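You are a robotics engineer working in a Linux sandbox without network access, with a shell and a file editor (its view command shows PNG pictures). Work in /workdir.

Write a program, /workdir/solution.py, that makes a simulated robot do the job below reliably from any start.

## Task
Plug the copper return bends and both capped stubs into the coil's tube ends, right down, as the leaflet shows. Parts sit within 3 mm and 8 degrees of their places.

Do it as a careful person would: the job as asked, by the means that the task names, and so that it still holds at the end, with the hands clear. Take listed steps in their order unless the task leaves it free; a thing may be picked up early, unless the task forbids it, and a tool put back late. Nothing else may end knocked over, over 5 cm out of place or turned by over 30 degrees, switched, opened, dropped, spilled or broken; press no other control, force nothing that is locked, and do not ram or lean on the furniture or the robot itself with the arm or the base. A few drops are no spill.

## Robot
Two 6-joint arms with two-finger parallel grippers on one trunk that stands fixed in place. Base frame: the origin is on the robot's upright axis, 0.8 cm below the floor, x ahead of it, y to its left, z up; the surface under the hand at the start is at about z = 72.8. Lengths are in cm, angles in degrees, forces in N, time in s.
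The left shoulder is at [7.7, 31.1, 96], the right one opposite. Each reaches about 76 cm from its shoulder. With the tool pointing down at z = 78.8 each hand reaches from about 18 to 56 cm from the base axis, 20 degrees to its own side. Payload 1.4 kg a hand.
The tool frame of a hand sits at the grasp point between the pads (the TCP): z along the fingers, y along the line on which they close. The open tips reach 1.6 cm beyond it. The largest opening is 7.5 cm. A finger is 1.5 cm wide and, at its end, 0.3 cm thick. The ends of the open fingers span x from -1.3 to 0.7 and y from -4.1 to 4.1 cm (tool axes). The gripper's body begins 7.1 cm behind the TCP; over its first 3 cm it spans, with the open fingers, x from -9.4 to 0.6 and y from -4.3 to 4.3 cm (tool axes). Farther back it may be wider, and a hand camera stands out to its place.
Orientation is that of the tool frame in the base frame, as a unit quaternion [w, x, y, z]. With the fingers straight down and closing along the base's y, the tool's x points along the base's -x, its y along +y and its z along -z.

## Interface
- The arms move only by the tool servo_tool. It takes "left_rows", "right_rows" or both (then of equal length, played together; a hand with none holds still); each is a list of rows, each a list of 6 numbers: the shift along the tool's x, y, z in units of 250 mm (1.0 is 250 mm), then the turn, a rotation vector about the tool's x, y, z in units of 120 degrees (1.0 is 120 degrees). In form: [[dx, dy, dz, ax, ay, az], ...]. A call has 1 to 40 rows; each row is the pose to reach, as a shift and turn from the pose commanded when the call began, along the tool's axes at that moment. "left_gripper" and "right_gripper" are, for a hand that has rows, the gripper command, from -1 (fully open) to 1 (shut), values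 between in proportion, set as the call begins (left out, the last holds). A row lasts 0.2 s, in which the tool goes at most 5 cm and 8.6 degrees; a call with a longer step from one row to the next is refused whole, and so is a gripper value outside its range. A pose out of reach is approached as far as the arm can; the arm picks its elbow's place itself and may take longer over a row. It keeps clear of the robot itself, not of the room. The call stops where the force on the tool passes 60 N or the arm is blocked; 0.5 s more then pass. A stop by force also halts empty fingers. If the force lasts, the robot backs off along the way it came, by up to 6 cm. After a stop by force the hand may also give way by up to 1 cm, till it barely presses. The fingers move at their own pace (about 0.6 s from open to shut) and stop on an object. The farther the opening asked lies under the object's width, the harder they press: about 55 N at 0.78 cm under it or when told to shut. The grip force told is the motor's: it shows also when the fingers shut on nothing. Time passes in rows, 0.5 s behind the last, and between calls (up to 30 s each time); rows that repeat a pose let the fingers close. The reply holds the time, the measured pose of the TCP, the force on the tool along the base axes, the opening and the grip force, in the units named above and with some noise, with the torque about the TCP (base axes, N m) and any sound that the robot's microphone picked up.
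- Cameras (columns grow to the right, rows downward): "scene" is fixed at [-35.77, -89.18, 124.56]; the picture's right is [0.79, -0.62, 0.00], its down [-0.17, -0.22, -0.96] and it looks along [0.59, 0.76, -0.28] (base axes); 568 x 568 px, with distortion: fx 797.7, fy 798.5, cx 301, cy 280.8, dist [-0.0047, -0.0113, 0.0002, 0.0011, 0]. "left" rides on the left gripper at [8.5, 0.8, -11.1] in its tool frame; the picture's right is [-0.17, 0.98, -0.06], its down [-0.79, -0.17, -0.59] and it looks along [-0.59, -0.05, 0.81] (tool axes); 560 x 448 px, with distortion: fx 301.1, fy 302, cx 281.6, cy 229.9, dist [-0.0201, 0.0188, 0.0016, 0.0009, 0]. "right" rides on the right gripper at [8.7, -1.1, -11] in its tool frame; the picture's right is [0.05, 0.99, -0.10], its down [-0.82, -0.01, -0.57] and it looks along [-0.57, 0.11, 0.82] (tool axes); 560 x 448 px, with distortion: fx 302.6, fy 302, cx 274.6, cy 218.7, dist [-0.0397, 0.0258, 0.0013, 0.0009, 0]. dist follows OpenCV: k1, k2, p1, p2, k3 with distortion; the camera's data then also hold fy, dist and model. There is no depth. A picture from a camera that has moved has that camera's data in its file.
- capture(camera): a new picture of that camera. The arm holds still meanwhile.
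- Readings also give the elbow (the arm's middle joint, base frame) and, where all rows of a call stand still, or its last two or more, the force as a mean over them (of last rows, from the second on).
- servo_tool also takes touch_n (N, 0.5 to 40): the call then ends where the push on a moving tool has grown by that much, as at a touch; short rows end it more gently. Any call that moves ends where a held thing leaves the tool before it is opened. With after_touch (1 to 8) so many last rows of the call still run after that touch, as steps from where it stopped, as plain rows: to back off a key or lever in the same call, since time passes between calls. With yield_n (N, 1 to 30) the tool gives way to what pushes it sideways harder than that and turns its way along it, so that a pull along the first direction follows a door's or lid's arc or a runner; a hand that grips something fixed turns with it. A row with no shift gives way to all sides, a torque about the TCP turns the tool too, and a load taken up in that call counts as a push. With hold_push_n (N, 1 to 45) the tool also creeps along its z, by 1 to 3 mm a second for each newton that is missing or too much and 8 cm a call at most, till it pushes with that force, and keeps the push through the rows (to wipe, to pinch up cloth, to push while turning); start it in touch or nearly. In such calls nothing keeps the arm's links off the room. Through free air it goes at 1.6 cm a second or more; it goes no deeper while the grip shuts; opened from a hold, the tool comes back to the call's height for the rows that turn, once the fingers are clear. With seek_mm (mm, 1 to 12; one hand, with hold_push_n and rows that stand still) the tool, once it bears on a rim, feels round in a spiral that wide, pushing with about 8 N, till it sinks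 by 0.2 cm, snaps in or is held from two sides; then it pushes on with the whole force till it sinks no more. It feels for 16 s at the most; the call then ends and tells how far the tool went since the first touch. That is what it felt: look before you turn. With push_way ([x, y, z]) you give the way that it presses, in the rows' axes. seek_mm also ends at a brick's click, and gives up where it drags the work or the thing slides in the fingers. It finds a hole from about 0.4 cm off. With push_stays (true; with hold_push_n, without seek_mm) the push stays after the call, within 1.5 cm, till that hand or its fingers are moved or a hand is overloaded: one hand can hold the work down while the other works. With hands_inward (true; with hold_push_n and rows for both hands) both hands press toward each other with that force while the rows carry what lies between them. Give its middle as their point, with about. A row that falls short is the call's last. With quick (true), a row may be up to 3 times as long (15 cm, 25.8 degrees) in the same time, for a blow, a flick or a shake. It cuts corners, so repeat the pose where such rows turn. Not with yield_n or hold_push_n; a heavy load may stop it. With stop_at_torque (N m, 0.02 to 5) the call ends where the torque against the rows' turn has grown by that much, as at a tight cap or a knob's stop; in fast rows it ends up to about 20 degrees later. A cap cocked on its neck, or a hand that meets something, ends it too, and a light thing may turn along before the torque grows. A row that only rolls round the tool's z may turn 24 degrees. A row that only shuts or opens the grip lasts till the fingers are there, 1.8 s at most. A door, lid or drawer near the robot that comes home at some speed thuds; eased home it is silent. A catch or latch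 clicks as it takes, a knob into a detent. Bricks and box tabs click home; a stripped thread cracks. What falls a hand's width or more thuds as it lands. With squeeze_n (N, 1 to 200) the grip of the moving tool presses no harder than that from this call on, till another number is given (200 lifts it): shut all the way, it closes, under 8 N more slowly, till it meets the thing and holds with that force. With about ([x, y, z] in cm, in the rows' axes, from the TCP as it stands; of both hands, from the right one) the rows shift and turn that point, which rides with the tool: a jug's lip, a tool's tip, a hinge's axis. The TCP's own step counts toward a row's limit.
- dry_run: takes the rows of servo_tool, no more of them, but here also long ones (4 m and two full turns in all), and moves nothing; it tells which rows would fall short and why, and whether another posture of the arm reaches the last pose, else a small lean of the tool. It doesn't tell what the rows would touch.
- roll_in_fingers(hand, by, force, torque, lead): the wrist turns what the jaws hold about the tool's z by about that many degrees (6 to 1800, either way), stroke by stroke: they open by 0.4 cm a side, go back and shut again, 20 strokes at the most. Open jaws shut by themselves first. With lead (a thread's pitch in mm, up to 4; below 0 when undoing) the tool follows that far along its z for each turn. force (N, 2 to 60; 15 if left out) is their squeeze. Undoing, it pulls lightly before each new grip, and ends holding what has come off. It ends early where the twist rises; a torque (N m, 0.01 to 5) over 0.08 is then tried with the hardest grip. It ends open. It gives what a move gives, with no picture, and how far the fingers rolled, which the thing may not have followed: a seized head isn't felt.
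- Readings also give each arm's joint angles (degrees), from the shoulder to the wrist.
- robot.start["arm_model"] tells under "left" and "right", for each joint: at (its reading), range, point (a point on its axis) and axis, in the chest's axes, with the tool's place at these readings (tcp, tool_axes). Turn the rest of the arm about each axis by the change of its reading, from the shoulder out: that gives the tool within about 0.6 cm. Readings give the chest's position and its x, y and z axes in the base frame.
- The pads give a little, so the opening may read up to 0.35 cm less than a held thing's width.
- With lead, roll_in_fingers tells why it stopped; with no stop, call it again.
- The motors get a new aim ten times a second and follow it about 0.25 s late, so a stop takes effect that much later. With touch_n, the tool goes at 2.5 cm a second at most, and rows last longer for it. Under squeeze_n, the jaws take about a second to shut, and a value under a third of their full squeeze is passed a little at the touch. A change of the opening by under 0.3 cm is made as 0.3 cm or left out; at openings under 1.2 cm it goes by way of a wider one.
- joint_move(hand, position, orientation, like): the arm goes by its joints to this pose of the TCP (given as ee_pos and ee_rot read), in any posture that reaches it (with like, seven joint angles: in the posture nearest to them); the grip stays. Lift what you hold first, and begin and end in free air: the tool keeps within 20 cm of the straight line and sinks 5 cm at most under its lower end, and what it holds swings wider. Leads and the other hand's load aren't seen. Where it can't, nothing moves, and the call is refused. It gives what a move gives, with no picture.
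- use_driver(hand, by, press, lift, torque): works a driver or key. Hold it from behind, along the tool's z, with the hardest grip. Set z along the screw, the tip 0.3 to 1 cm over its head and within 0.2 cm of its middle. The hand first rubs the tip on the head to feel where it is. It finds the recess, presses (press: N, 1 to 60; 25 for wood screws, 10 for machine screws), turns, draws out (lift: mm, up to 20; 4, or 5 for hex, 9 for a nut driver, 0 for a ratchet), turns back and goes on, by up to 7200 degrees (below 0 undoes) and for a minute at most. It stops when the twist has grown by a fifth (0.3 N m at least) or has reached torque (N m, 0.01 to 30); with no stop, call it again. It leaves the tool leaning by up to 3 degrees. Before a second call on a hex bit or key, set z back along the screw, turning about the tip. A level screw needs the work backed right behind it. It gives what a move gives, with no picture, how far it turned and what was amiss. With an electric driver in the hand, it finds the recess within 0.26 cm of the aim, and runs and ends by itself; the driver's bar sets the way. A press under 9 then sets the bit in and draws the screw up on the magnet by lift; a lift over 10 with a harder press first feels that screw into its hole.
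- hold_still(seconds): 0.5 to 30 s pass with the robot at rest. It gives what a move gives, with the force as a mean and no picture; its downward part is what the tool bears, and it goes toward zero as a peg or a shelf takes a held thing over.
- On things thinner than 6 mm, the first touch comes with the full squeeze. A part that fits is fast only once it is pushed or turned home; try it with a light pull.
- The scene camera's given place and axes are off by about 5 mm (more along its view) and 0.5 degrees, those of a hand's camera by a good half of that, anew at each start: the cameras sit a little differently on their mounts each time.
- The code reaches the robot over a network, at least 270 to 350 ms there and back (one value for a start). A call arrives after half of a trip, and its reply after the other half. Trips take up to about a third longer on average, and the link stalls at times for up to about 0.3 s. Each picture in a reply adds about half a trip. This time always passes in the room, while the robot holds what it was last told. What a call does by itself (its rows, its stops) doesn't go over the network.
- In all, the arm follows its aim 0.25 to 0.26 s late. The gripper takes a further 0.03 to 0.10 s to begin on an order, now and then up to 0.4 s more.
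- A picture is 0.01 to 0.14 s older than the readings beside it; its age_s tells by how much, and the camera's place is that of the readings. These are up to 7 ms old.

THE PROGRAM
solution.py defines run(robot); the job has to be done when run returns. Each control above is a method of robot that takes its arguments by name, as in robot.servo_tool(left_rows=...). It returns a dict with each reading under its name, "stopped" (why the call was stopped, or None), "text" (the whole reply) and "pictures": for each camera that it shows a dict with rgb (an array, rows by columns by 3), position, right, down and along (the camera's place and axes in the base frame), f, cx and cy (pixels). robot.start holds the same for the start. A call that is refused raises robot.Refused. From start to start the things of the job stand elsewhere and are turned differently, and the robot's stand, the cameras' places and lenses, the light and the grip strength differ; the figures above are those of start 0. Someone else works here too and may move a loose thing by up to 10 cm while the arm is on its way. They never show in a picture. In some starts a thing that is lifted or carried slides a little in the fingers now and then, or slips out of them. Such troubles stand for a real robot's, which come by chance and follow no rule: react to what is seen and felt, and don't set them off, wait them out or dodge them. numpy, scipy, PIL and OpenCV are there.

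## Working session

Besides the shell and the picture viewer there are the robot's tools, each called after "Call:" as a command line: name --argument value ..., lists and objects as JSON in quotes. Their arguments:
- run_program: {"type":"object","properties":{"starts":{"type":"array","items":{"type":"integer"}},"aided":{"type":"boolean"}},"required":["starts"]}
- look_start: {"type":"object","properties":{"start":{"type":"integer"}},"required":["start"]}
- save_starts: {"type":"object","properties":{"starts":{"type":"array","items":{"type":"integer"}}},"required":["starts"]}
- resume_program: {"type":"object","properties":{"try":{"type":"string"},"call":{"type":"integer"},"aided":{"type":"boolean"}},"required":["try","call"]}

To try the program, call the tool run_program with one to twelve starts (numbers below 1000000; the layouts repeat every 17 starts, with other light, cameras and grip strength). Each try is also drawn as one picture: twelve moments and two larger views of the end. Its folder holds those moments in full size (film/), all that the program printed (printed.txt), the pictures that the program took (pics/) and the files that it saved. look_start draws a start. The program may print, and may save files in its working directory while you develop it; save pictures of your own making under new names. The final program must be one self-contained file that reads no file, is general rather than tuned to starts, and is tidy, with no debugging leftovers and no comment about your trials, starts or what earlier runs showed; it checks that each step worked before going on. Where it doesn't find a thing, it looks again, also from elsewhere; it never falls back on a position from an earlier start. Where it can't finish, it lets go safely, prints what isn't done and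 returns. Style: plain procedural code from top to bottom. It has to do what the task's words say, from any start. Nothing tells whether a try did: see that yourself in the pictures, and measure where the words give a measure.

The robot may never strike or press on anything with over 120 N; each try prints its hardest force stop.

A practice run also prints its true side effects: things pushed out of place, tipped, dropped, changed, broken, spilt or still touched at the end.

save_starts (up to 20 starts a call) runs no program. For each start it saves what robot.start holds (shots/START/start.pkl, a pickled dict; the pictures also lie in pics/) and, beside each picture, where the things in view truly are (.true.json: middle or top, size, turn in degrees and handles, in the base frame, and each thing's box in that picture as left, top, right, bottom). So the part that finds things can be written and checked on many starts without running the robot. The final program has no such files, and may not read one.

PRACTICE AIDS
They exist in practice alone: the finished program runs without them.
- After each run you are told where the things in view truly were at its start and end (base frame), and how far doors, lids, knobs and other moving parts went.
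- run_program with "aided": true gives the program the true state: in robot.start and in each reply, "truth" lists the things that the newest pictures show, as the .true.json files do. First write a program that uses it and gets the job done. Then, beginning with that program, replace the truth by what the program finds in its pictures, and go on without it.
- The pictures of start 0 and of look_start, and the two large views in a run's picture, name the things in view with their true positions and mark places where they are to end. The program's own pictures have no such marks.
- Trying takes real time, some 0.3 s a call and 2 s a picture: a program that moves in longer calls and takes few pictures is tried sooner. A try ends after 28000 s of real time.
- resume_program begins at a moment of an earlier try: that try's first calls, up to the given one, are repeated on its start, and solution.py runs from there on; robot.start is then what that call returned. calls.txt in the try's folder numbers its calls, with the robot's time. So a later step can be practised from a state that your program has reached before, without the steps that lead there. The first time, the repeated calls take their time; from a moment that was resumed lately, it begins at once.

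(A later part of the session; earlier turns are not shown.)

```bash
cd /workdir && ls && wc -l src/*.py && cat src/a_base.py && cat dev/build.sh
```

```text
dev
pics
runs
shots
solution.py
src
start0
v
  286 src/a_base.py
  417 src/b_vision.py
  268 src/c_motion.py
  110 src/d_survey.py
  113 src/e_parts.py
  104 src/f_plan.py
  217 src/g_handle.py
   81 src/h_run.py
 1596 total
"""Plugs the return bends and the capped stubs into the evaporator coil.

All places are kept in the coil's frame: the origin lies amid the rims of the tube ends, x points to the back row,
y to the left and z up.  Its unit is 1/3.6 of the tube pitch, about a centimetre.  Each arm learns from its own
pictures of the coil where that frame is, how large the unit is and how far its joints are off.
"""
from itertools import product

import cv2
import numpy as np
from numpy.linalg import inv, norm, solve
from scipy import ndimage
from scipy.linalg import block_diag
from scipy.optimize import linear_sum_assignment
from scipy.sparse.csgraph import dijkstra
from scipy.spatial.distance import cdist
from scipy.spatial.transform import Rotation

# ---------------------------------------------------------------- shapes and figures

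PITCH, CUP_RADIUS, CUP_HEIGHT = 3.6, 0.77, 1.51
HOLES = np.array([[row * PITCH * 3 ** 0.5 / 4, (3.5 - row / 4 - i) * PITCH, 0] for row in (-1, 1) for i in range(8)])
STEPS = [("bend", (9, 10)), ("bend", (11, 12)), ("bend", (13, 14)),          # the leaflet's order: back row,
         ("bend", (1, 2)), ("bend", (3, 4)), ("bend", (5, 6)),               # front row,
         ("bend", (7, 15)), ("blue", (8,)), ("yellow", (0,))]                # crossover, outlet stub, inlet stub
NAMES = dict(bend="return bend", blue="blue capped outlet stub", yellow="yellow capped inlet stub")
TUBE, LEG, APEX, SEAT, BRAZE = 0.565, 1.34, 3.14, 1.1, 1.26
BENCH, BOARD, RACK = LEVELS = -13.4, -12.5, -11.5
BENCH_EDGE = -17.2
BOXES = np.array([[(-3.5, -15.6, BOARD), (3.5, 15.6, -CUP_HEIGHT)],          # finned block
                  [(-3.9, -16.4, BOARD), (3.9, 16.4, -4.2)],                 # its end brackets
                  [(-4.8, -16.4, BOARD), (4.8, 16.4, BOARD + 0.6)],          # its foot
                  [(-15.1, -28.3, BENCH), (5.6, 28.3, BOARD)],               # job board
                  [(-14.0, 19.3, BOARD), (4.5, 26.8, RACK)],                 # racks
                  [(-14.0, -26.8, BOARD), (4.5, -19.3, RACK)]])
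COPPER, YELLOW, BLUE, PLAIN = range(4)
PROFILES = {                                                                 # from, to, radius, radius, colour
    "yellow": [(0, 0.95, TUBE, TUBE, COPPER), (0.95, 1.4, 0.6, 0.6, PLAIN), (1.4, 2.05, TUBE, TUBE, COPPER),
               (2.05, 2.55, TUBE, 0.9, PLAIN), (2.55, 4.95, 0.9, 0.9, COPPER), (4.95, 5.6, 0.9, 0.4, PLAIN),
               (5.6, 6.9, 0.57, 0.57, YELLOW)],
    "blue": [(0, 0.95, TUBE, TUBE, COPPER), (0.95, 1.4, 0.6, 0.6, PLAIN), (1.4, 4.35, TUBE, TUBE, COPPER),
             (4.35, 5.65, 1.15, 1.15, PLAIN), (5.65, 6.9, 0.93, 0.93, BLUE)]}
GRIP_HEIGHT = dict(bend=APEX, yellow=4.0, blue=5.4)
WIDTH = dict(bend=2 * TUBE, yellow=1.75, blue=2.2)
GAPE, LIFT, HOVER = 1.2, 2.5, 4.5                                            # spare opening; heights over rest and seat
FINGER = np.array([(0.80, 2.21, -5.40), (0.68, 0.74, -1.59), (0.65, 0.16, 1.60),       # outline, y from the pad
                   (-0.35, -0.05, 1.11), (-1.72, -0.03, -0.28), (-4.57, 0.16, -3.51)])
FINGER_BALLS = np.array([(0.4, 0.1, 1.35, 0.25), (-0.25, 0.1, 1.0, 0.22), (0.35, 0.25, 0.3, 0.3), (-0.9, 0.15, 0.3, 0.22),
                         (-1.6, 0.15, -0.4, 0.25), (0.25, 0.4, -1.0, 0.4), (-3.0, 0.2, -2.0, 0.35),
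                         (-1.2, 0.35, -1.7, 0.4), (0.1, 0.6, -2.5, 0.6), (-4.5, 0.3, -3.8, 0.5), (-2.3, 0.7, -4, 0.8),
                         (-0.1, 0.9, -4.1, 0.9), (-6.5, 0.5, -5.3, 0.7), (-8.7, 0.5, -6.3, 0.9), (-0.4, 1.1, -5.8, 1.3)])
BODY_BALLS = np.array([(x, y, -9, 2.8) for x in (-7.2, -4.4, -1.6) for y in (-2.3, 2.3)] +
                      [(-4.5, 0, -13, 3.7), (-4.5, 0, -17, 4), (3.5, 0, -12.5, 1.8), (9, 0, -12, 3)])
JOINTS = [0, 1, 3, 4, 5, 6]
STIFFNESS = np.array([80, 80, 80, 10, 10, 10.0])                             # N m / rad
FRICTION = np.radians([0.3, 1.3, 1.0, 0.85, 0.8, 0.7])
TOUCH = np.radians(0.6)                                                      # a bow of the shoulder that only touches
RELUCTANCE = [900, 1e6, 150, 3, 3, 3]                                        # to use a joint for fine moves
BACKLASH = np.radians([0.3, 0.1, 0.05, 0.1, 0.17, 0.17])
# An arm's errors: the coil's place, turn and scale, five joint offsets, three sags, three shares of the backlash.
USUAL_ERRORS = np.r_[50, 0, 85.5, 0, 0, 0, 1.02, np.zeros(5), 0.08, 0.05, 0.35, 0.8, 0.9, 0.8]
ERROR_WIDTHS = np.r_[30, 30, 1.5, 0.3, 0.3, 30, 0.05, 1.2, 1.2, 3, 3, 3, 0.04, 0.06, 0.3, 0.3, 0.5, 0.5]
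ROW_UNITS = np.repeat([25, np.radians(120)], 3)
COIL_VIEWS = [(2, 30, 35, 27), (2, 10, 60, 25), (2, -20, 45, 26), (3, -45, 30, 22),    # y, twist, slope, distance
              (4, -75, 45, 20), (8, -95, 15, 21), (5, 65, 25, 22), (3, 95, 45, 21)]
SIDE_VIEWS = [(-10, 3, 0, 38, 0), (-10, 8, 40, 10, 0), (-10, 13, 80, 30, 50),          # x, y, twist, slope, swing
              (-6, 26, 50, 42, 55), (-4, 27, 0, 2, 0), (-7, 27, 0, 50, 0), (-6, 26, -70, 38, -60)]
WIDER_VIEWS = [(-8, 38, 0, 45, -20), (-6, 38, 30, 10, 0), (4, 34, 0, 35, 25), (6, 24, 0, 25, -35), (6, 20, 0, 8, 0),
               (-12, 18, 0, 45, -45), (-10, 0, 0, 45, -35), (-9, 5, 0, 50, 35)]
DOWN = np.diag([-1.0, 1, -1])
RANDOM = np.random.default_rng(0)


class Setback(Exception):
    """A step did not work out."""


# ---------------------------------------------------------------- poses

def unit(v):
    return v / (norm(v, axis=-1, keepdims=True) + 1e-12)


def spin(vector):
    return cv2.Rodrigues(np.asarray(vector, float))[0]


def turn(axis, degrees):
    return spin(np.eye(3)["xyz".index(axis)] * np.radians(degrees))


def frame(rotation=np.eye(3), place=(0, 0, 0)):
    pose = np.eye(4)
    pose[:3, :3], pose[:3, 3] = rotation, place
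    return pose


def squared(matrix):
    u, _, v = np.linalg.svd(matrix)
    return u @ v


def carry(pose, points):
    return np.asarray(points) @ pose[:3, :3].T + pose[:3, 3]


def gap(pose, other):
    """The shift and rotation vector that lead from other to pose."""
    return np.r_[pose[:3, 3] - other[:3, 3], Rotation.from_matrix(pose[:3, :3] @ other[:3, :3].T).as_rotvec()]


def moved(pose, by):
    """The pose after a shift and, if six numbers are given, a rotation about its own origin."""
    return frame(spin(by[3:]) @ pose[:3, :3] if len(by) > 3 else pose[:3, :3], pose[:3, 3] + by[:3])


def raised(pose, height):
    return moved(pose, [0, 0, height])


def backed(pose, distance):
    return pose @ frame(place=(0, 0, -distance))


def spread(shift, degrees):
    return np.diag(np.r_[np.broadcast_to(shift, 3), np.broadcast_to(np.radians(degrees), 3)] ** 2)


# ---------------------------------------------------------------- the arms' kinematics

def read_pose(reply, side):
    w, x, y, z = reply[side + "_ee_rot"]
    return frame(Rotation.from_quat([x, y, z, w]).as_matrix(), reply[side + "_ee_pos"])


def camera_pose(picture):
    return frame(squared(np.c_[picture["right"], picture["down"], picture["along"]]), picture["position"])


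def make_arm(robot, side):
    start = robot.start
    model = start["arm_model"][side]
    chest = frame(squared(np.array(start["chest axes"]).T), start["chest position"])
    at = np.radians(model["at"])[JOINTS]
    tool = chest @ frame(squared(np.array(model["tool_axes"]).T), model["tcp"])
    picture = start["pictures"].get(side) or robot.capture(camera=side)["pictures"][side]
    mount = inv(tool) @ camera_pose(picture)
    return dict(robot=robot, side=side, sign=1 if side == "left" else -1, at=at, tool=tool, told_mount=mount,
                mount=mount, range=np.radians(model["range"])[JOINTS],
                points=carry(chest, np.array(model["point"])[JOINTS]),
                axes=unit(np.array(model["axis"])[JOINTS] @ chest[:3, :3].T), command=at, adrift=False, joints=at,
                play=np.zeros(6), friction=np.array([FRICTION, FRICTION]), stiction=np.array([FRICTION, FRICTION]) * 1.4,
                opening=start[side + "_opening"], held=None, fix=np.zeros(6), sightings=[], fingers_seen=False,
                errors=USUAL_ERRORS.copy())


def forward(arm, joints):
    """The tool's pose in the base frame, its Jacobian and a point of each joint."""
    rotation, shift = np.eye(3), np.zeros(3)
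    axes, points = np.empty((6, 3)), np.empty((6, 3))
    for i, change in enumerate(joints - arm["at"]):
        axes[i], points[i] = rotation @ arm["axes"][i], rotation @ arm["points"][i] + shift
        rotation = rotation @ spin(arm["axes"][i] * change)
        shift = points[i] - rotation @ arm["points"][i]
    pose = frame(rotation, shift) @ arm["tool"]
    lever = pose[:3, 3] - points
    swing = axes[:, [1, 2, 0]] * lever[:, [2, 0, 1]] - axes[:, [2, 0, 1]] * lever[:, [1, 2, 0]]
    return pose, np.vstack([swing.T, axes.T]), points


def link_angles(arm, joints, play, errors):
    """Where the links truly stand: the readings with their offsets, the sag under weight and the gears' play."""
    pose, jacobian, points = forward(arm, joints)
    centres = np.array([(points[1] + points[2]) / 2, (points[2] + points[3]) / 2, carry(pose, [-4.5, 0, -13])])
    outward = np.array([jacobian[4, 1], -jacobian[3, 1], 0])
    weights = np.array([0.13, 0.09, 0.14])
    torque = np.array([weights[i:] @ ((centres[i:] - points[i + 1]) @ outward) for i in range(3)])
    slack = BACKLASH * play * np.r_[errors[15], 1, 1, 1, errors[16:18]]
    return joints + np.radians(np.r_[0, errors[7:12]] + np.r_[0, errors[12:15] * torque, 0, 0]) + slack


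def to_coil(errors, pose):
    pose = inv(frame(spin(np.radians(errors[3:6])), errors[:3])) @ pose
    return frame(pose[:3, :3], pose[:3, 3] / errors[6])


def to_base(errors, pose):
    return frame(spin(np.radians(errors[3:6])), errors[:3]) @ frame(pose[:3, :3], pose[:3, 3] * errors[6])


def tool_at(arm, joints, play=0.0):
    return to_coil(arm["errors"], forward(arm, link_angles(arm, joints, play, arm["errors"]))[0])


def tool_pose(arm):
    """The tool's pose now, corrected by the last picture."""
    return moved(tool_at(arm, arm["joints"], arm["play"]), arm["fix"])


def coil_jacobian(arm, joints):
    errors = arm["errors"]
    jacobian, back = forward(arm, link_angles(arm, joints, 0.0, errors))[1], spin(-np.radians(errors[3:6]))
    return np.vstack([back @ jacobian[:3] / errors[6], back @ jacobian[3:]])


def camera_mount(arm):
    return frame(arm["mount"][:3, :3], arm["mount"][:3, 3] / arm["errors"][6])


def inverse(arm, pose, joints=None):
    """Joint angles for a pose in the base frame, limits aside; None if there are none."""
    if joints is None:
        wrist = carry(pose, [-4.5, 0, -16.5]) - arm["points"][0]
        if norm(wrist) > 63:
            return None
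        joints = np.r_[np.arctan2(wrist[1], wrist[0]) * arm["axes"][0, 2], np.radians([35, 75, 40, 90, 0])]
        rest, jacobian, _ = forward(arm, joints)
        joints[5] = gap(pose, rest)[3:] @ jacobian[3:, 5]
    weight = np.array([1, 1, 1, 20, 20, 20.0])
    for _ in range(14):
        now, jacobian, _ = forward(arm, joints)
        miss = gap(pose, now) * weight
        if norm(miss) < 2e-3:
            return joints
        jacobian = jacobian * weight[:, None]
        step = solve(jacobian.T @ jacobian + 0.05 * np.eye(6), jacobian.T @ miss)
        joints = joints + step * min(1, 0.6 / np.abs(step).max())
    return None


def leeway(arm, joints):
    """Degrees to the nearest joint limit or to a stretched elbow."""
    return np.degrees(min((joints - arm["range"][:, 0]).min(), (arm["range"][:, 1] - joints).min(),
                          joints[2] - 0.3, 1.35 - abs(joints[4] - np.pi / 2)))


def reach(arm, pose, near=None, margin=5.0):
    """The readings at which the tool truly has this pose in the coil's frame; None if out of reach."""
    links = inverse(arm, to_base(arm["errors"], pose), near)
    if links is None:
        return None
    joints = 2 * links - link_angles(arm, links, 0.0, arm["errors"])
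    return joints if leeway(arm, joints) > margin else None


def note_joints(arm, joints):
    change = joints - arm["joints"]
    arm["play"] = np.clip(arm["play"] - change / BACKLASH, -1, 1)
    arm["fix"] = arm["fix"] * np.exp(-(norm(change) / 0.5) ** 2)
    arm["joints"] = joints


def note_reply(arm, reply):
    joints = np.radians(reply[arm["side"] + "_joint angles"])[JOINTS]
    pose, jacobian, _ = forward(arm, joints)
    weight = np.array([100, 100, 100, 900, 900, 900.0])
    jacobian, miss = jacobian * weight[:, None], gap(read_pose(reply, arm["side"]), pose) * weight
    note_joints(arm, joints + solve(jacobian.T @ jacobian + 1200 ** 2 * np.eye(6), jacobian.T @ miss))
    arm["opening"] = reply[arm["side"] + "_opening"]


def pose_doubt(arm):
    """Covariance of the tool's pose as reckoned from the joints."""
    jacobian = coil_jacobian(arm, arm["joints"]) * np.radians([0.14, 0.08, 0.08, 0.15, 0.2, 0.2])
    return jacobian @ jacobian.T + spread(0.06, 0.15)


def calibrate(arm):
    """Fits the coil's place and size and the joints' errors to all sightings of the coil."""
    def misses(errors):
        rows = []
        for seen in arm["sightings"]:
            pose = forward(arm, link_angles(arm, seen["joints"], seen["play"], errors))[0] @ arm["mount"]
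            rows.append(seen["weight"] @ gap(seen["tool"], to_coil(errors, pose) @ inv(seen["mount"])))
        return np.array(rows)

    errors = arm["errors"]
    for round_ in range(4):
        miss = misses(errors)
        slope = np.array([(misses(errors + 1e-4 * e) - miss).ravel() / 1e-4 for e in np.eye(len(errors))]).T
        trust = np.repeat(1 / (1 + (miss ** 2).mean(1) / 6 * (round_ > 1)), 6)
        errors = errors - solve(slope.T @ (slope * trust[:, None]) + np.diag(ERROR_WIDTHS ** -2.0),
                                slope.T @ (trust * miss.ravel()) + (errors - USUAL_ERRORS) / ERROR_WIDTHS ** 2)
    arm["errors"], arm["fix"] = errors, np.zeros(6)
    return np.sqrt((misses(errors) ** 2).mean(1))

#!/bin/bash
# build.sh [extra files]  -> dev solution ; build.sh final -> final solution
cd /workdir
if [ "$1" = final ]; then cat src/*.py | grep -v '^ *say(' > solution.py
else cat src/*.py "$@" dev/devlog.py > solution.py; fi
python3 -m py_compile solution.py && wc -l solution.py; rm -rf __pycache__
```

```bash
cd /workdir && cat src/b_vision.py
```

```text
# ---------------------------------------------------------------- models of the copper parts

def ring(centre, axis, radius, count):
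    across = unit(np.cross(axis, [1, 0, 0]))
    angles = np.arange(count)[:, None] * 2 * np.pi / count
    outward = np.cos(angles) * across + np.sin(angles) * np.cross(axis, across)
    return centre + radius * outward, outward


def make_shape(pieces, legs=()):
    """A shape from round pieces (one end, other end, their radii, colour, which of the ends show a rim).

    A silver braze ring sits on each leg, given by its y.
    """
    hulls, sides, rims, balls = [], [], [], []
    for a, b, radius_a, radius_b, colour, ends in pieces:
        a, b = np.array(a, float), np.array(b, float)
        axis, count = unit(b - a), max(1, round(norm(b - a) / 0.3))
        hulls.append(np.vstack([ring(a, axis, radius_a, 12)[0], ring(b, axis, radius_b, 12)[0]]))
        for t in (np.arange(count) + 0.5) / count:
            balls.append(np.r_[a + t * (b - a), radius_a + t * (radius_b - radius_a), colour])
            if colour != PLAIN:
                sides.append(np.r_[balls[-1][:4], axis, colour])
        for end in ends:
            points, outward = ring((a, b)[end], axis, (radius_a, radius_b)[end], 16)
            rims.append(np.c_[points, outward, np.cross(axis, outward), np.full(16, colour)])
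    braze = np.reshape([np.hstack(ring(np.array([0, y, BRAZE]), [0, 0, 1], 0.6, 24)) for y in legs], (-1, 6))
    return dict(hulls=np.array(hulls), colours=np.array([piece[4] for piece in pieces]), sides=np.array(sides),
                rims=np.vstack(rims), balls=np.array(balls), braze=braze)


def bend_shape():
    arc = [(0, PITCH / 2 * np.cos(a), LEG + PITCH / 2 * np.sin(a)) for a in np.linspace(0, np.pi, 21)]
    pieces = [(a, b, TUBE, TUBE, COPPER, ()) for a, b in zip(arc, arc[1:])]
    for y in (-PITCH / 2, PITCH / 2):
        pieces += [((0, y, 0), (0, y, 0.9), TUBE, TUBE, COPPER, (0,)), ((0, y, 0.9), (0, y, LEG), 0.6, 0.6, PLAIN, ())]
    return make_shape(pieces, (-PITCH / 2, PITCH / 2))


def stub_shape(kind):
    return make_shape([((0, 0, a), (0, 0, b), ra, rb, colour, (0,) if a == 0 else (1,) * (colour in (YELLOW, BLUE)))
                       for a, b, ra, rb, colour in PROFILES[kind]], (0,))


SHAPES = dict(bend=bend_shape(), yellow=stub_shape("yellow"), blue=stub_shape("blue"),
              cups=make_shape([(h - [0, 0, CUP_HEIGHT], h, CUP_RADIUS, CUP_RADIUS, COPPER, (0, 1)) for h in HOLES]))
CUPS = dict(kind="cups", pose=np.eye(4))


def outline(shape, eye):
    """Points that may lie on the silhouette, each with its outward and its running direction and its colour."""
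    sides = shape["sides"]
    centre, radius, axis = sides[:, :3], sides[:, 3:4], sides[:, 4:7]
    sight = eye - centre
    across = sight - axis * (sight * axis).sum(1, keepdims=True)
    lean = np.minimum(1, radius / norm(across, axis=1, keepdims=True))
    found = [shape["rims"]]
    for sign in (-1, 1):
        outward = lean * unit(across) + sign * np.sqrt(1 - lean ** 2) * np.cross(axis, unit(across))
        found.append(np.c_[centre + radius * outward, outward, axis, sides[:, 7]][lean[:, 0] < 0.7])
    return np.vstack(found)


# ---------------------------------------------------------------- pictures

def project(view, camera, points):
    local = (points - camera[:3, 3]) @ camera[:3, :3]
    depth = np.maximum(local[..., 2], 0.5)
    x, y = local[..., 0] / depth, local[..., 1] / depth
    fx, fy, cx, cy, k1, k2, p1, p2 = view["lens"]
    r2 = np.minimum(x * x + y * y, 2.5)
    gain, xy = 1 + k1 * r2 + k2 * r2 * r2, np.clip(x * y, -1.3, 1.3)
    return np.stack([fx * (x * gain + 2 * p1 * xy + p2 * (r2 + 2 * np.minimum(x * x, r2))) + cx,
                     fy * (y * gain + 2 * p2 * xy + p1 * (r2 + 2 * np.minimum(y * y, r2))) + cy], -1)


def sample(image, pixels):
    """The image's values at any array of pixel places; 0 outside of it."""
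    flat = np.asarray(pixels, np.float32).reshape(-1, 2)
    grid = np.vstack([flat, np.zeros((-len(flat) % 512 + 512, 2), np.float32)]).reshape(-1, 512, 2)
    values = cv2.remap(image, np.clip(grid, -9, 9999), None, cv2.INTER_LINEAR)
    return values.reshape((-1,) + image.shape[2:])[:len(flat)].reshape(pixels.shape[:-1] + image.shape[2:])


def paint(mask, hulls, value=1.0):
    for pixels in hulls:
        cv2.fillConvexPoly(mask, cv2.convexHull(np.int32(np.clip(pixels, -3000, 3000) * 8)), value, shift=3)
    return mask


def finger(opening, sign):
    return (FINGER + [0, opening / 2, 0]) * [1, sign, 1]


def hand_mask(arm, view):
    half = view["opening"] / 2 + 2.6
    solids = [np.array([(x, y, z) for x in (0.8, -9.4) for y in (-half, half) for z in (-5.4, -13)])]
    for sign in (-1, 1):
        points = finger(view["opening"], sign)
        solids += [points[1:5], np.vstack([points[[0, 1, 4, 5]], [(-9.4, sign * view["opening"] / 2, -6.3)]])]
    return paint(np.zeros(view["rgb"].shape[:2], np.float32), [project(view, arm["mount"], s) for s in solids])


def develop(arm, view):
    """Balances the colours on the grey fingers and works out how coppery, yellow and blue each pixel is."""
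    hand = hand_mask(arm, view)
    view["hand"] = cv2.dilate(hand, np.ones((3, 3) if arm["fingers_seen"] else (21, 21), np.uint8))
    image = view["rgb"].astype(np.float32)
    grey = cv2.blur(image, (5, 5))[cv2.erode(hand, np.ones((21, 21), np.uint8)) > 0] + 1
    image /= np.float32(np.median(grey / grey[:, 1:2], 0))
    view["light"] = cv2.GaussianBlur(128 * (image / 128) ** 2.2, (0, 0), 0.6)
    red, green, blue = np.moveaxis(np.log(cv2.GaussianBlur(image, (0, 0), 0.8) + 8), -1, 0)
    warm = np.clip((green - blue + 0.04) / 0.1, 0, 1)
    view["tones"] = np.dstack([np.clip(red - green, 0.05, 0.65) * warm / 0.5,
                               np.clip(green - blue - 1.5 * np.abs(red - green - 0.1) - 0.25, 0, 0.6) / 0.5,
                               np.clip(blue - green - 0.15, 0, 0.5) / 0.4])


def snap(arm):
    """Takes a picture with the arm's camera."""
    picture = arm["robot"].capture(camera=arm["side"])["pictures"][arm["side"]]
    joints = inverse(arm, camera_pose(picture) @ inv(arm["told_mount"]), arm["joints"])
    if joints is not None:
        note_joints(arm, joints)
    lens = np.r_[picture["f"], picture.get("fy", picture["f"]), picture["cx"], picture["cy"],
                 picture.get("dist", np.zeros(4))[:4]]
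    view = dict(rgb=np.asarray(picture["rgb"]), lens=lens, opening=arm["opening"], joints=arm["joints"],
                play=arm["play"], camera=tool_pose(arm) @ camera_mount(arm))
    develop(arm, view)
    return view


def with_partner(arm, view):
    """A picture's mask of the hand, with the other hand's fingers added."""
    other, mask = arm["partner"], view["hand"].copy()
    corners = np.vstack([FINGER * [1, 0, 1], FINGER * [1, 0, 1] + np.outer(0.6 - 0.22 * FINGER[:, 2], [0, 1, 0])])
    for sign in (-1, 1):
        points = carry(tool_pose(other), (corners + [0, other["opening"] / 2, 0]) * [1, sign, 1])
        if ((points - view["camera"][:3, 3]) @ view["camera"][:3, 2]).min() > 2:
            paint(mask, [project(view, view["camera"], points)])
    return mask


def hidden(eye, points):
    """Which points the coil, the board or a rack hides from the eye."""
    ray = points - eye
    ray = np.where(np.abs(ray) < 1e-6, 1e-6, ray)
    result = np.zeros(points.shape[:-1], bool)
    for low, high in np.vstack([BOXES, [[(-2.3, -14.3, -2), (2.3, 14.3, 0.15)]]]):
        a, b = (low - eye) / ray, (high - [0, 0, 0.15] - eye) / ray
        enter, leave = np.minimum(a, b).max(-1), np.maximum(a, b).min(-1)
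        result |= (enter < leave) & (enter < 1) & (leave > 0)
    return result


def cover(view, things):
    """A mask of things in a picture.  The tube ends are drawn a little paler, as they never hide a braze ring."""
    mask = np.zeros_like(view["hand"])
    for thing in things:
        camera = inv(thing["pose"]) @ view["camera"]
        hulls = SHAPES[thing["kind"]]["hulls"]
        hulls = hulls[((hulls - camera[:3, 3]) @ camera[:3, 2]).min(1) > 2]
        paint(mask, project(view, camera, hulls), 0.8 if thing is CUPS else 1.0)
    return mask


def summit(values, index):
    """Climbs each row of values from index to its peak: the peak's place and its height (0 at the row's end)."""
    rows, last = np.arange(len(index)), values.shape[1] - 2
    for _ in range(2):
        index = np.clip(index, 1, last)
        index = index - 1 + np.argmax([values[rows, index + d] for d in (-1, 0, 1)], 0)
    inside = (index >= 1) & (index <= last)
    index = np.clip(index, 1, last)
    a, b, c = (values[rows, index + d] for d in (-1, 0, 1))
    return index + np.clip(0.5 * (a - c) / (a - 2 * b + c - 1e-6), -1, 1), b * inside


def silhouette(view, kind, camera, others):
    """The visible silhouette: points of the shape, their pixels, outward directions in the picture and colours."""
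    edge = outline(SHAPES[kind], camera[:3, 3])
    edge = edge[~hidden(view["camera"][:3, 3], carry(view["camera"] @ inv(camera), edge[:, :3])) | (kind == "cups")]
    points = edge[:, :3]
    pixels = project(view, camera, points)
    normal = unit(project(view, camera, points + 0.01 * edge[:, 6:9]) - pixels)[:, ::-1] * [1, -1]
    normal *= np.sign(((project(view, camera, points + 0.01 * edge[:, 3:6]) - pixels) * normal).sum(1))[:, None]
    free = 1 - np.maximum(view["hand"], others)
    outside = free * (1 - cover(dict(view, camera=camera), [dict(kind=kind, pose=np.eye(4))]))
    good = (sample(outside, pixels + 1.8 * normal) > 0.6) & (sample(outside, pixels + 3.5 * normal) > 0.9)
    good &= sample(1 - view["hand"], pixels - 2.5 * normal) > 0.9
    good &= (points - camera[:3, 3]) @ camera[:3, 2] > 4
    return points[good], pixels[good], normal[good], edge[good, 9].astype(int)


def braze_rings(view, kind, camera, others):
    """The visible points of the braze rings, their pixels and the directions across the rings in the picture."""
    shape, eye = SHAPES[kind], camera[:3, 3]
    points, outward = shape["braze"][:, :3], shape["braze"][:, 3:]
    sight, pixels = unit(eye - points), project(view, camera, points)
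    good = ((sight * outward).sum(1) > 0.3) & (sample(1 - np.maximum(view["hand"], others), pixels) > 0.15)
    good &= ~hidden(view["camera"][:3, 3], carry(view["camera"] @ inv(camera), points) + [0, 0, 0.3])
    for distance in np.arange(1, 5, 0.5):
        good &= (cdist(points + distance * sight, shape["balls"][:, :3]) > shape["balls"][:, 3] + 0.15).all(1)
    normal = unit(project(view, camera, points + 0.01 * np.cross(outward, [0, 0, 1])) - pixels)[:, ::-1] * [1, -1]
    return points[good], pixels[good], normal[good]


def find_rings(view, pixels, normal, width):
    """How far along each normal a pale line crosses the copper, and how clearly."""
    line = pixels[:, None] + np.arange(-width - 3.5, width + 3.51, 0.5)[:, None] * normal[:, None]
    light = sample(view["light"], line)
    grey = np.log((light[..., 2] + 0.1 * light[..., 0] + 1) / (light[..., 0] + 1))
    pale = (grey[:, 7:-7] - np.maximum(grey[:, :-14], grey[:, 14:]) - 0.06) / 0.3
    place, height = summit(pale, pale.argmax(1))
    return np.c_[place / 2 - width, np.clip(height, 0, 1), np.full(len(line), np.nan)]


def find_edges(view, pixels, normal, colour, width):
    """How far along each normal the part's colour ends, how clearly, and how much it changes at the pixel itself."""
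    steps = np.arange(-width - 3, width + 3.01, 0.5)
    line, aside = pixels[:, None] + steps[:, None] * normal[:, None], (normal[:, ::-1] * [1, -1])[:, None]
    light = sum(sample(view["light"], line + k * aside) for k in (-1, 0, 1)) / 3
    tone = ndimage.uniform_filter1d(sample(view["tones"], line)[np.arange(len(line)), :, colour], 5, axis=1)
    contrast = np.clip((tone[:, 2:-10] - tone[:, 10:-2] - 0.04) / 0.35, 0, 1)
    change = light[:, 7:-5] - light[:, 5:-7]
    tint = (change * np.array([(-1, 0.5, 0.5), (-0.5, -0.5, 1), (0.7, 0.3, -1)])[colour][:, None]).sum(-1)
    strength = np.sqrt(0.3 * change.mean(-1) ** 2 + np.maximum(tint, 0) ** 2)
    place, height = summit(strength, (np.sqrt(strength) * contrast).argmax(1))
    clear = contrast[np.arange(len(line)), np.int32(place + 0.5)] * np.clip(height / 3, 0, 1)
    return np.c_[place / 2 - width, clear, contrast[:, 2 * width]]


def fit(views, kind, cameras, doubt, others, widths, slack=0.01):
    """Lays a shape's silhouette on its edges; each picture may be off by some slack in pixels.

    cameras(x) gives each view's camera in the shape's frame for six unknowns x, whose covariance is doubt.
    Gives x, what the pictures tell of it, the share of the silhouette that was met and its length in points.
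    """
    firm = block_diag(inv(doubt), np.eye(2 * len(views)) / slack ** 2)
    x, shifts = np.zeros(len(firm)), np.eye(2 * len(views)).reshape(len(views), 2, -1)
    features = [(silhouette, find_edges), (braze_rings, find_rings)][:1 if kind == "cups" else 2]
    for width in widths:
        rows, nudged = [np.zeros((0, len(x) + 3))], [cameras(x[:6] + 1e-4 * e) for e in np.eye(6)]
        for (i, camera), (trace, find) in product(enumerate(cameras(x[:6])), features):
            view = views[i]
            points, pixels, normal, *colour = trace(view, kind, camera, others[i])
            if len(points) > 3:
                slope = np.array([((project(view, c[i], points) - pixels) * normal).sum(1) / 1e-4 for c in nudged]).T
                found = find(view, pixels + shifts[i] @ x[6:], normal, *colour, width)
                rows.append(np.c_[found, slope, normal @ shifts[i]])
        rows = np.vstack(rows)
        (miss, weight, contrast), slope, step, noise = rows[:, :3].T, rows[:, 3:], np.zeros_like(x), 0.3 * width
        for scale in (2, 1.4, 1):
            trust = weight / (1 + ((miss - slope @ step) / (noise * scale)) ** 2) / noise ** 2
            told = slope.T @ (slope * trust[:, None])
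            step = solve(told + firm, slope.T @ (trust * miss) - firm @ x)
        x = x + step
    met = np.maximum((weight > 0.15) & (np.abs(miss - slope @ step) < 1.0), 0.8 * contrast * (kind != "cups"))
    met = met[np.isfinite(met)]
    return x[:6], told[:6, :6], met.sum() / max(len(met), 16), len(met)


def swivel_to_cups(view):
    """The camera's pose after the small swivel that best puts copper on the tube ends and none between them."""
    middles = HOLES - [0, 0, 0.9]
    between = np.vstack([middles + [0, PITCH / 2, -0.5], middles * [2, 1, 1.6]])
    copper = np.clip(view["tones"][..., COPPER] * 2 - 0.5, 0, 1) * (1 - view["hand"])
    copper = cv2.GaussianBlur(copper, (0, 0), 3)
    cameras = [view["camera"] @ frame(turn("x", a) @ turn("y", b)) for a, b in product(np.arange(-4, 4.1, 0.5), repeat=2)]
    return max(cameras, key=lambda c: sample(copper, project(view, c, middles)).mean()
               - sample(copper, project(view, c, between)).mean())


def slide_to_coil(view, things):
    """The camera's pose after that slide of the coil which best puts copper on its tubes and none round them."""
    middles = HOLES - [0, 0, 0.9]
    tubes = np.vstack([middles] + [carry(thing["pose"], [0, 0, APEX]) for thing in things])
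    around = np.vstack([middles + [0, PITCH / 2, -0.5], middles * [2, 1, 1.6], middles[[0, 7, 8, 15]] * [1, 1.27, 1]])
    around = around[sample(cover(view, [CUPS, *things]), project(view, view["camera"], around)) == 0]
    copper = (np.clip(view["tones"][..., COPPER] * 2 - 0.5, 0, 1) - 0.3) * (1 - view["hand"])
    copper, best = cv2.GaussianBlur(copper, (0, 0), 2.5), (-np.inf, None)
    shifts = np.mgrid[-11:11.1:0.44, -11:11.1:0.44, :1].reshape(3, -1).T
    for yaw in np.arange(-15, 15.1, 1.5):
        on, off = (sample(copper, project(view, view["camera"], points @ turn("z", -yaw) + shifts[:, None])).sum(1)
                   for points in (tubes, around))
        scores = on - 0.5 * off - 0.1 * norm(shifts, axis=1)
        best = max(best, (scores.max(), frame(turn("z", yaw), shifts[scores.argmax()])), key=lambda entry: entry[0])
    return inv(best[1]) @ view["camera"]


def sight_coil(arm, view, things=(), guess=None):
    """Corrects the tool's pose by the tube ends in view.  A guess stands in for an arm not yet calibrated."""
    mount, reckoned, doubt = camera_mount(arm), tool_at(arm, view["joints"], view["play"]), pose_doubt(arm)
    best = None
    for second_try in (False, True):
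        camera = swivel_to_cups(view) if second_try else view["camera"] if guess is None else guess
        start, trial = camera @ inv(mount), dict(view, camera=camera)
        x, told, share, count = fit([trial], "cups", lambda x: [moved(start, x) @ mount],
                                    3 * doubt + spread(0.15, 0.4) if guess is None and not second_try else spread(2, 5),
                                    [cover(trial, things)], (8, 5, 3, 2, 2))
        if count >= 45 and share > (best["share"] if best else 0.55):
            best = dict(joints=view["joints"], play=view["play"], tool=moved(start, x), mount=mount, share=share,
                        count=count, weight=np.linalg.cholesky(inv(inv(told + inv(spread(2, 5))) * 3 + doubt)).T)
        if share > 0.75 or guess is not None:
            break
    if best:
        view["camera"], arm["fix"] = best["tool"] @ mount, gap(best["tool"], reckoned)
    return best


def search_coil(view):
    """Looks all over the picture for the pattern of tube ends; gives the camera's rough pose against it."""
    copper = np.clip(view["tones"][..., COPPER] * 2 - 0.5, 0, 1) * (1 - view["hand"])
    cell, best = 0.25, (0, None, None, None)
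    x, y = np.meshgrid(np.arange(-25, 25, cell), np.arange(-48, 48, cell), indexing="ij")
    for yaw in range(-24, 25, 3):
        plane = np.stack([x, y, np.full_like(x, -CUP_HEIGHT / 2)], -1) @ turn("z", yaw).T
        top = sample(copper, project(view, view["camera"], plane))
        spots = np.minimum(cv2.GaussianBlur(top, (0, 0), 1.8) - cv2.GaussianBlur(top, (0, 0), 6), 0.4)
        for size in np.arange(0.8, 1.25, 0.025):
            score = sum(spots[10 + i:i - 10, 70 + j:j - 70] for i, j in np.int32(np.round(HOLES[:, :2] * size / cell)))
            i, j = np.unravel_index(score.argmax(), score.shape)
            if score[i, j] > best[0]:
                best = (score[i, j], plane[i + 10, j + 70], yaw, size)
    score, place, yaw, size = best
    blobs = cv2.morphologyEx(np.uint8(copper > 0.5), cv2.MORPH_CLOSE, np.ones((3, 3), np.uint8))
    centres = np.array([(c.min(0) + c.max(0))[0] / 2 for c in
                        cv2.findContours(blobs, cv2.RETR_EXTERNAL, cv2.CHAIN_APPROX_NONE)[0] if len(c) > 18])
    if score < 3.5 or len(centres) < 6:
        return None
    eye = view["camera"][:3, 3]
    start = inv(frame(turn("z", yaw), eye + (place - eye) / size + [0, 0, CUP_HEIGHT / 2])) @ view["camera"]
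    x, middles, firm = np.zeros(6), HOLES - [0, 0, CUP_HEIGHT / 2], inv(spread(1.5, 2))
    for width in (7, 6, 5, 4, 3, 2, 2, 2):
        pixels, *nudged = [project(view, moved(np.eye(4), x + 1e-4 * e) @ start, middles)
                           for e in np.vstack([np.zeros(6), np.eye(6)])]
        miss = centres[norm(centres - pixels[:, None], axis=2).argmin(1)] - pixels
        trust = np.repeat((1 + (norm(miss, axis=1) / width) ** 2) ** -2.0, 2)
        slope = np.array([(p - pixels).ravel() / 1e-4 for p in nudged]).T
        x = x + solve(slope.T @ (slope * trust[:, None]) + firm, slope.T @ (trust * miss.ravel()) - firm @ x)
    return moved(np.eye(4), x) @ start


def sight_fingers(arm, views):
    """Finds how the camera truly sits on the hand from the fingers, which alone stay sharp in a mean of views."""
    view, told = views[0], arm["told_mount"]
    mean = np.float32(np.mean([v["rgb"] for v in views], 0))
    light = cv2.GaussianBlur(128 * (mean / 128) ** 2.2, (0, 0), 0.6)
    soft = cv2.GaussianBlur(np.log(mean + 10), (0, 0), 1.2)
    edge = []
    for sign in (-1, 1):
        corners = finger(view["opening"], sign)
        for a, b, count in zip(corners, corners[1:], (12, 10, 2, 6, 8)):
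            edge += [np.r_[a + t * (b - a), sign * (b - a)] for t in (np.arange(count) + 0.5) / count]
    points, along = np.array(edge)[:, :3], np.array(edge)[:, 3:]
    normal = unit(project(view, told, points + 0.01 * along) - project(view, told, points))[:, ::-1] * [-1, 1]
    shifts = np.mgrid[-0.9:0.91:0.09, -0.9:0.91:0.09, -1.6:1.21:0.2].reshape(3, -1).T
    pixels = project(view, told, points - (shifts @ told[:3, :3].T)[:, None])
    contrast = norm(sample(soft, pixels + 1.5 * normal) - sample(soft, pixels - 1.5 * normal), axis=2)
    x, firm = np.r_[shifts[np.minimum(contrast, 0.6).mean(1).argmax()], 0, 0, 0], inv(spread((0.3, 0.3, 0.5), 0.2))
    for width in (4, 3, 2, 2):
        pixels, *nudged = [project(view, told @ moved(np.eye(4), x + 1e-4 * e), points)
                           for e in np.vstack([np.zeros(6), np.eye(6)])]
        line = sample(light, pixels[:, None] + np.arange(-width - 1, width + 1.01, 0.5)[:, None] * normal[:, None])
        strength = norm(line[:, 2:] - line[:, :-2], axis=2)
        place, height = summit(strength, (strength / (line[:, 1:-1].mean(-1) + 10)).argmax(1))
        miss = place / 2 - width - 0.5
        trust = np.clip(height / 8, 0, 1) / (1 + (miss / (0.25 * width)) ** 2) / 0.7 ** 2
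        slope = np.array([((p - pixels) * normal).sum(1) / 1e-4 for p in nudged]).T
        x = x + solve(slope.T @ (slope * trust[:, None]) + firm, slope.T @ (trust * miss) - firm @ x)
    if np.median(np.abs(miss)) < 0.7:
        arm["mount"], arm["fingers_seen"] = told @ moved(np.eye(4), x), True


def colour_met(view, kind, pose, votes):
    """The solid angle in which a part in this pose lies on its colours, less that in which it does not."""
    shape = SHAPES[kind]
    hulls = project(view, inv(pose) @ view["camera"], shape["hulls"])
    return sum(votes[paint(np.zeros_like(view["hand"]), hulls[shape["colours"] == colour]) > 0, colour].sum()
               for colour in set(shape["colours"]) - {PLAIN}) / view["lens"][0] ** 2


def likely_steps(views, votes, kind, pose, doubt):
    """Many random steps from a pose about its grip point, those first that put the part best on its colours."""
    balls, centre = SHAPES[kind]["balls"], carry(pose, [0, 0, GRIP_HEIGHT[kind]])
    balls = balls[balls[:, 4] != PLAIN]
    steps = RANDOM.multivariate_normal(np.zeros(6), doubt, 4000) * RANDOM.uniform(0.5, 2, (4000, 1))
    points = (carry(pose, balls[:, :3]) - centre) @ Rotation.from_rotvec(-steps[:, 3:]).as_matrix()
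    met = sum(sample(cv2.GaussianBlur(vote, (0, 0), 0.35 * view["lens"][0] / norm(view["camera"][:3, 3] - centre)),
                     project(view, view["camera"], points + centre + steps[:, None, :3]))
              for view, vote in zip(views, votes))
    return steps[np.argsort(-met[:, np.arange(len(balls)), np.int32(balls[:, 4])].sum(1))]


def sight_part(views, kind, pose, doubt, things, tries=1, slack=0.3):
    """Fits a part's pose to pictures, from several starts if asked; gives it and the share of its outline met."""
    masks, pivot = [cover(view, [CUPS, *things]) for view in views], frame(place=(0, 0, GRIP_HEIGHT[kind]))

    def fit_from(guess, step):
        start = moved(guess @ pivot, step)
        x, _, share, _ = fit(views, kind, lambda x: [pivot @ inv(moved(start, x)) @ view["camera"] for view in views],
                             doubt, masks, (11, 7, 5, 3, 2, 2), slack)
        return moved(start, x) @ inv(pivot), share

    def mark(found):
        return found[1] + 0.4 * np.mean([colour_met(view, kind, found[0], vote) * norm(gap(view["camera"], pose)[:3]) ** 2
                                         for view, vote in zip(views, votes)])

    best = fit_from(pose, np.zeros(6))
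    if tries > 1:
        votes = [np.clip(3 * view["tones"] - 1.5, -1, 1) * (view["hand"] + mask == 0)[..., None]
                 for view, mask in zip(views, masks)]
        for step in likely_steps(views, votes, kind, pose, doubt)[:tries // 2]:
            again = fit_from(best[0], 0.6 * RANDOM.multivariate_normal(np.zeros(6), doubt))
            best = max(best, again, fit_from(pose, step), key=mark)
    return best
```

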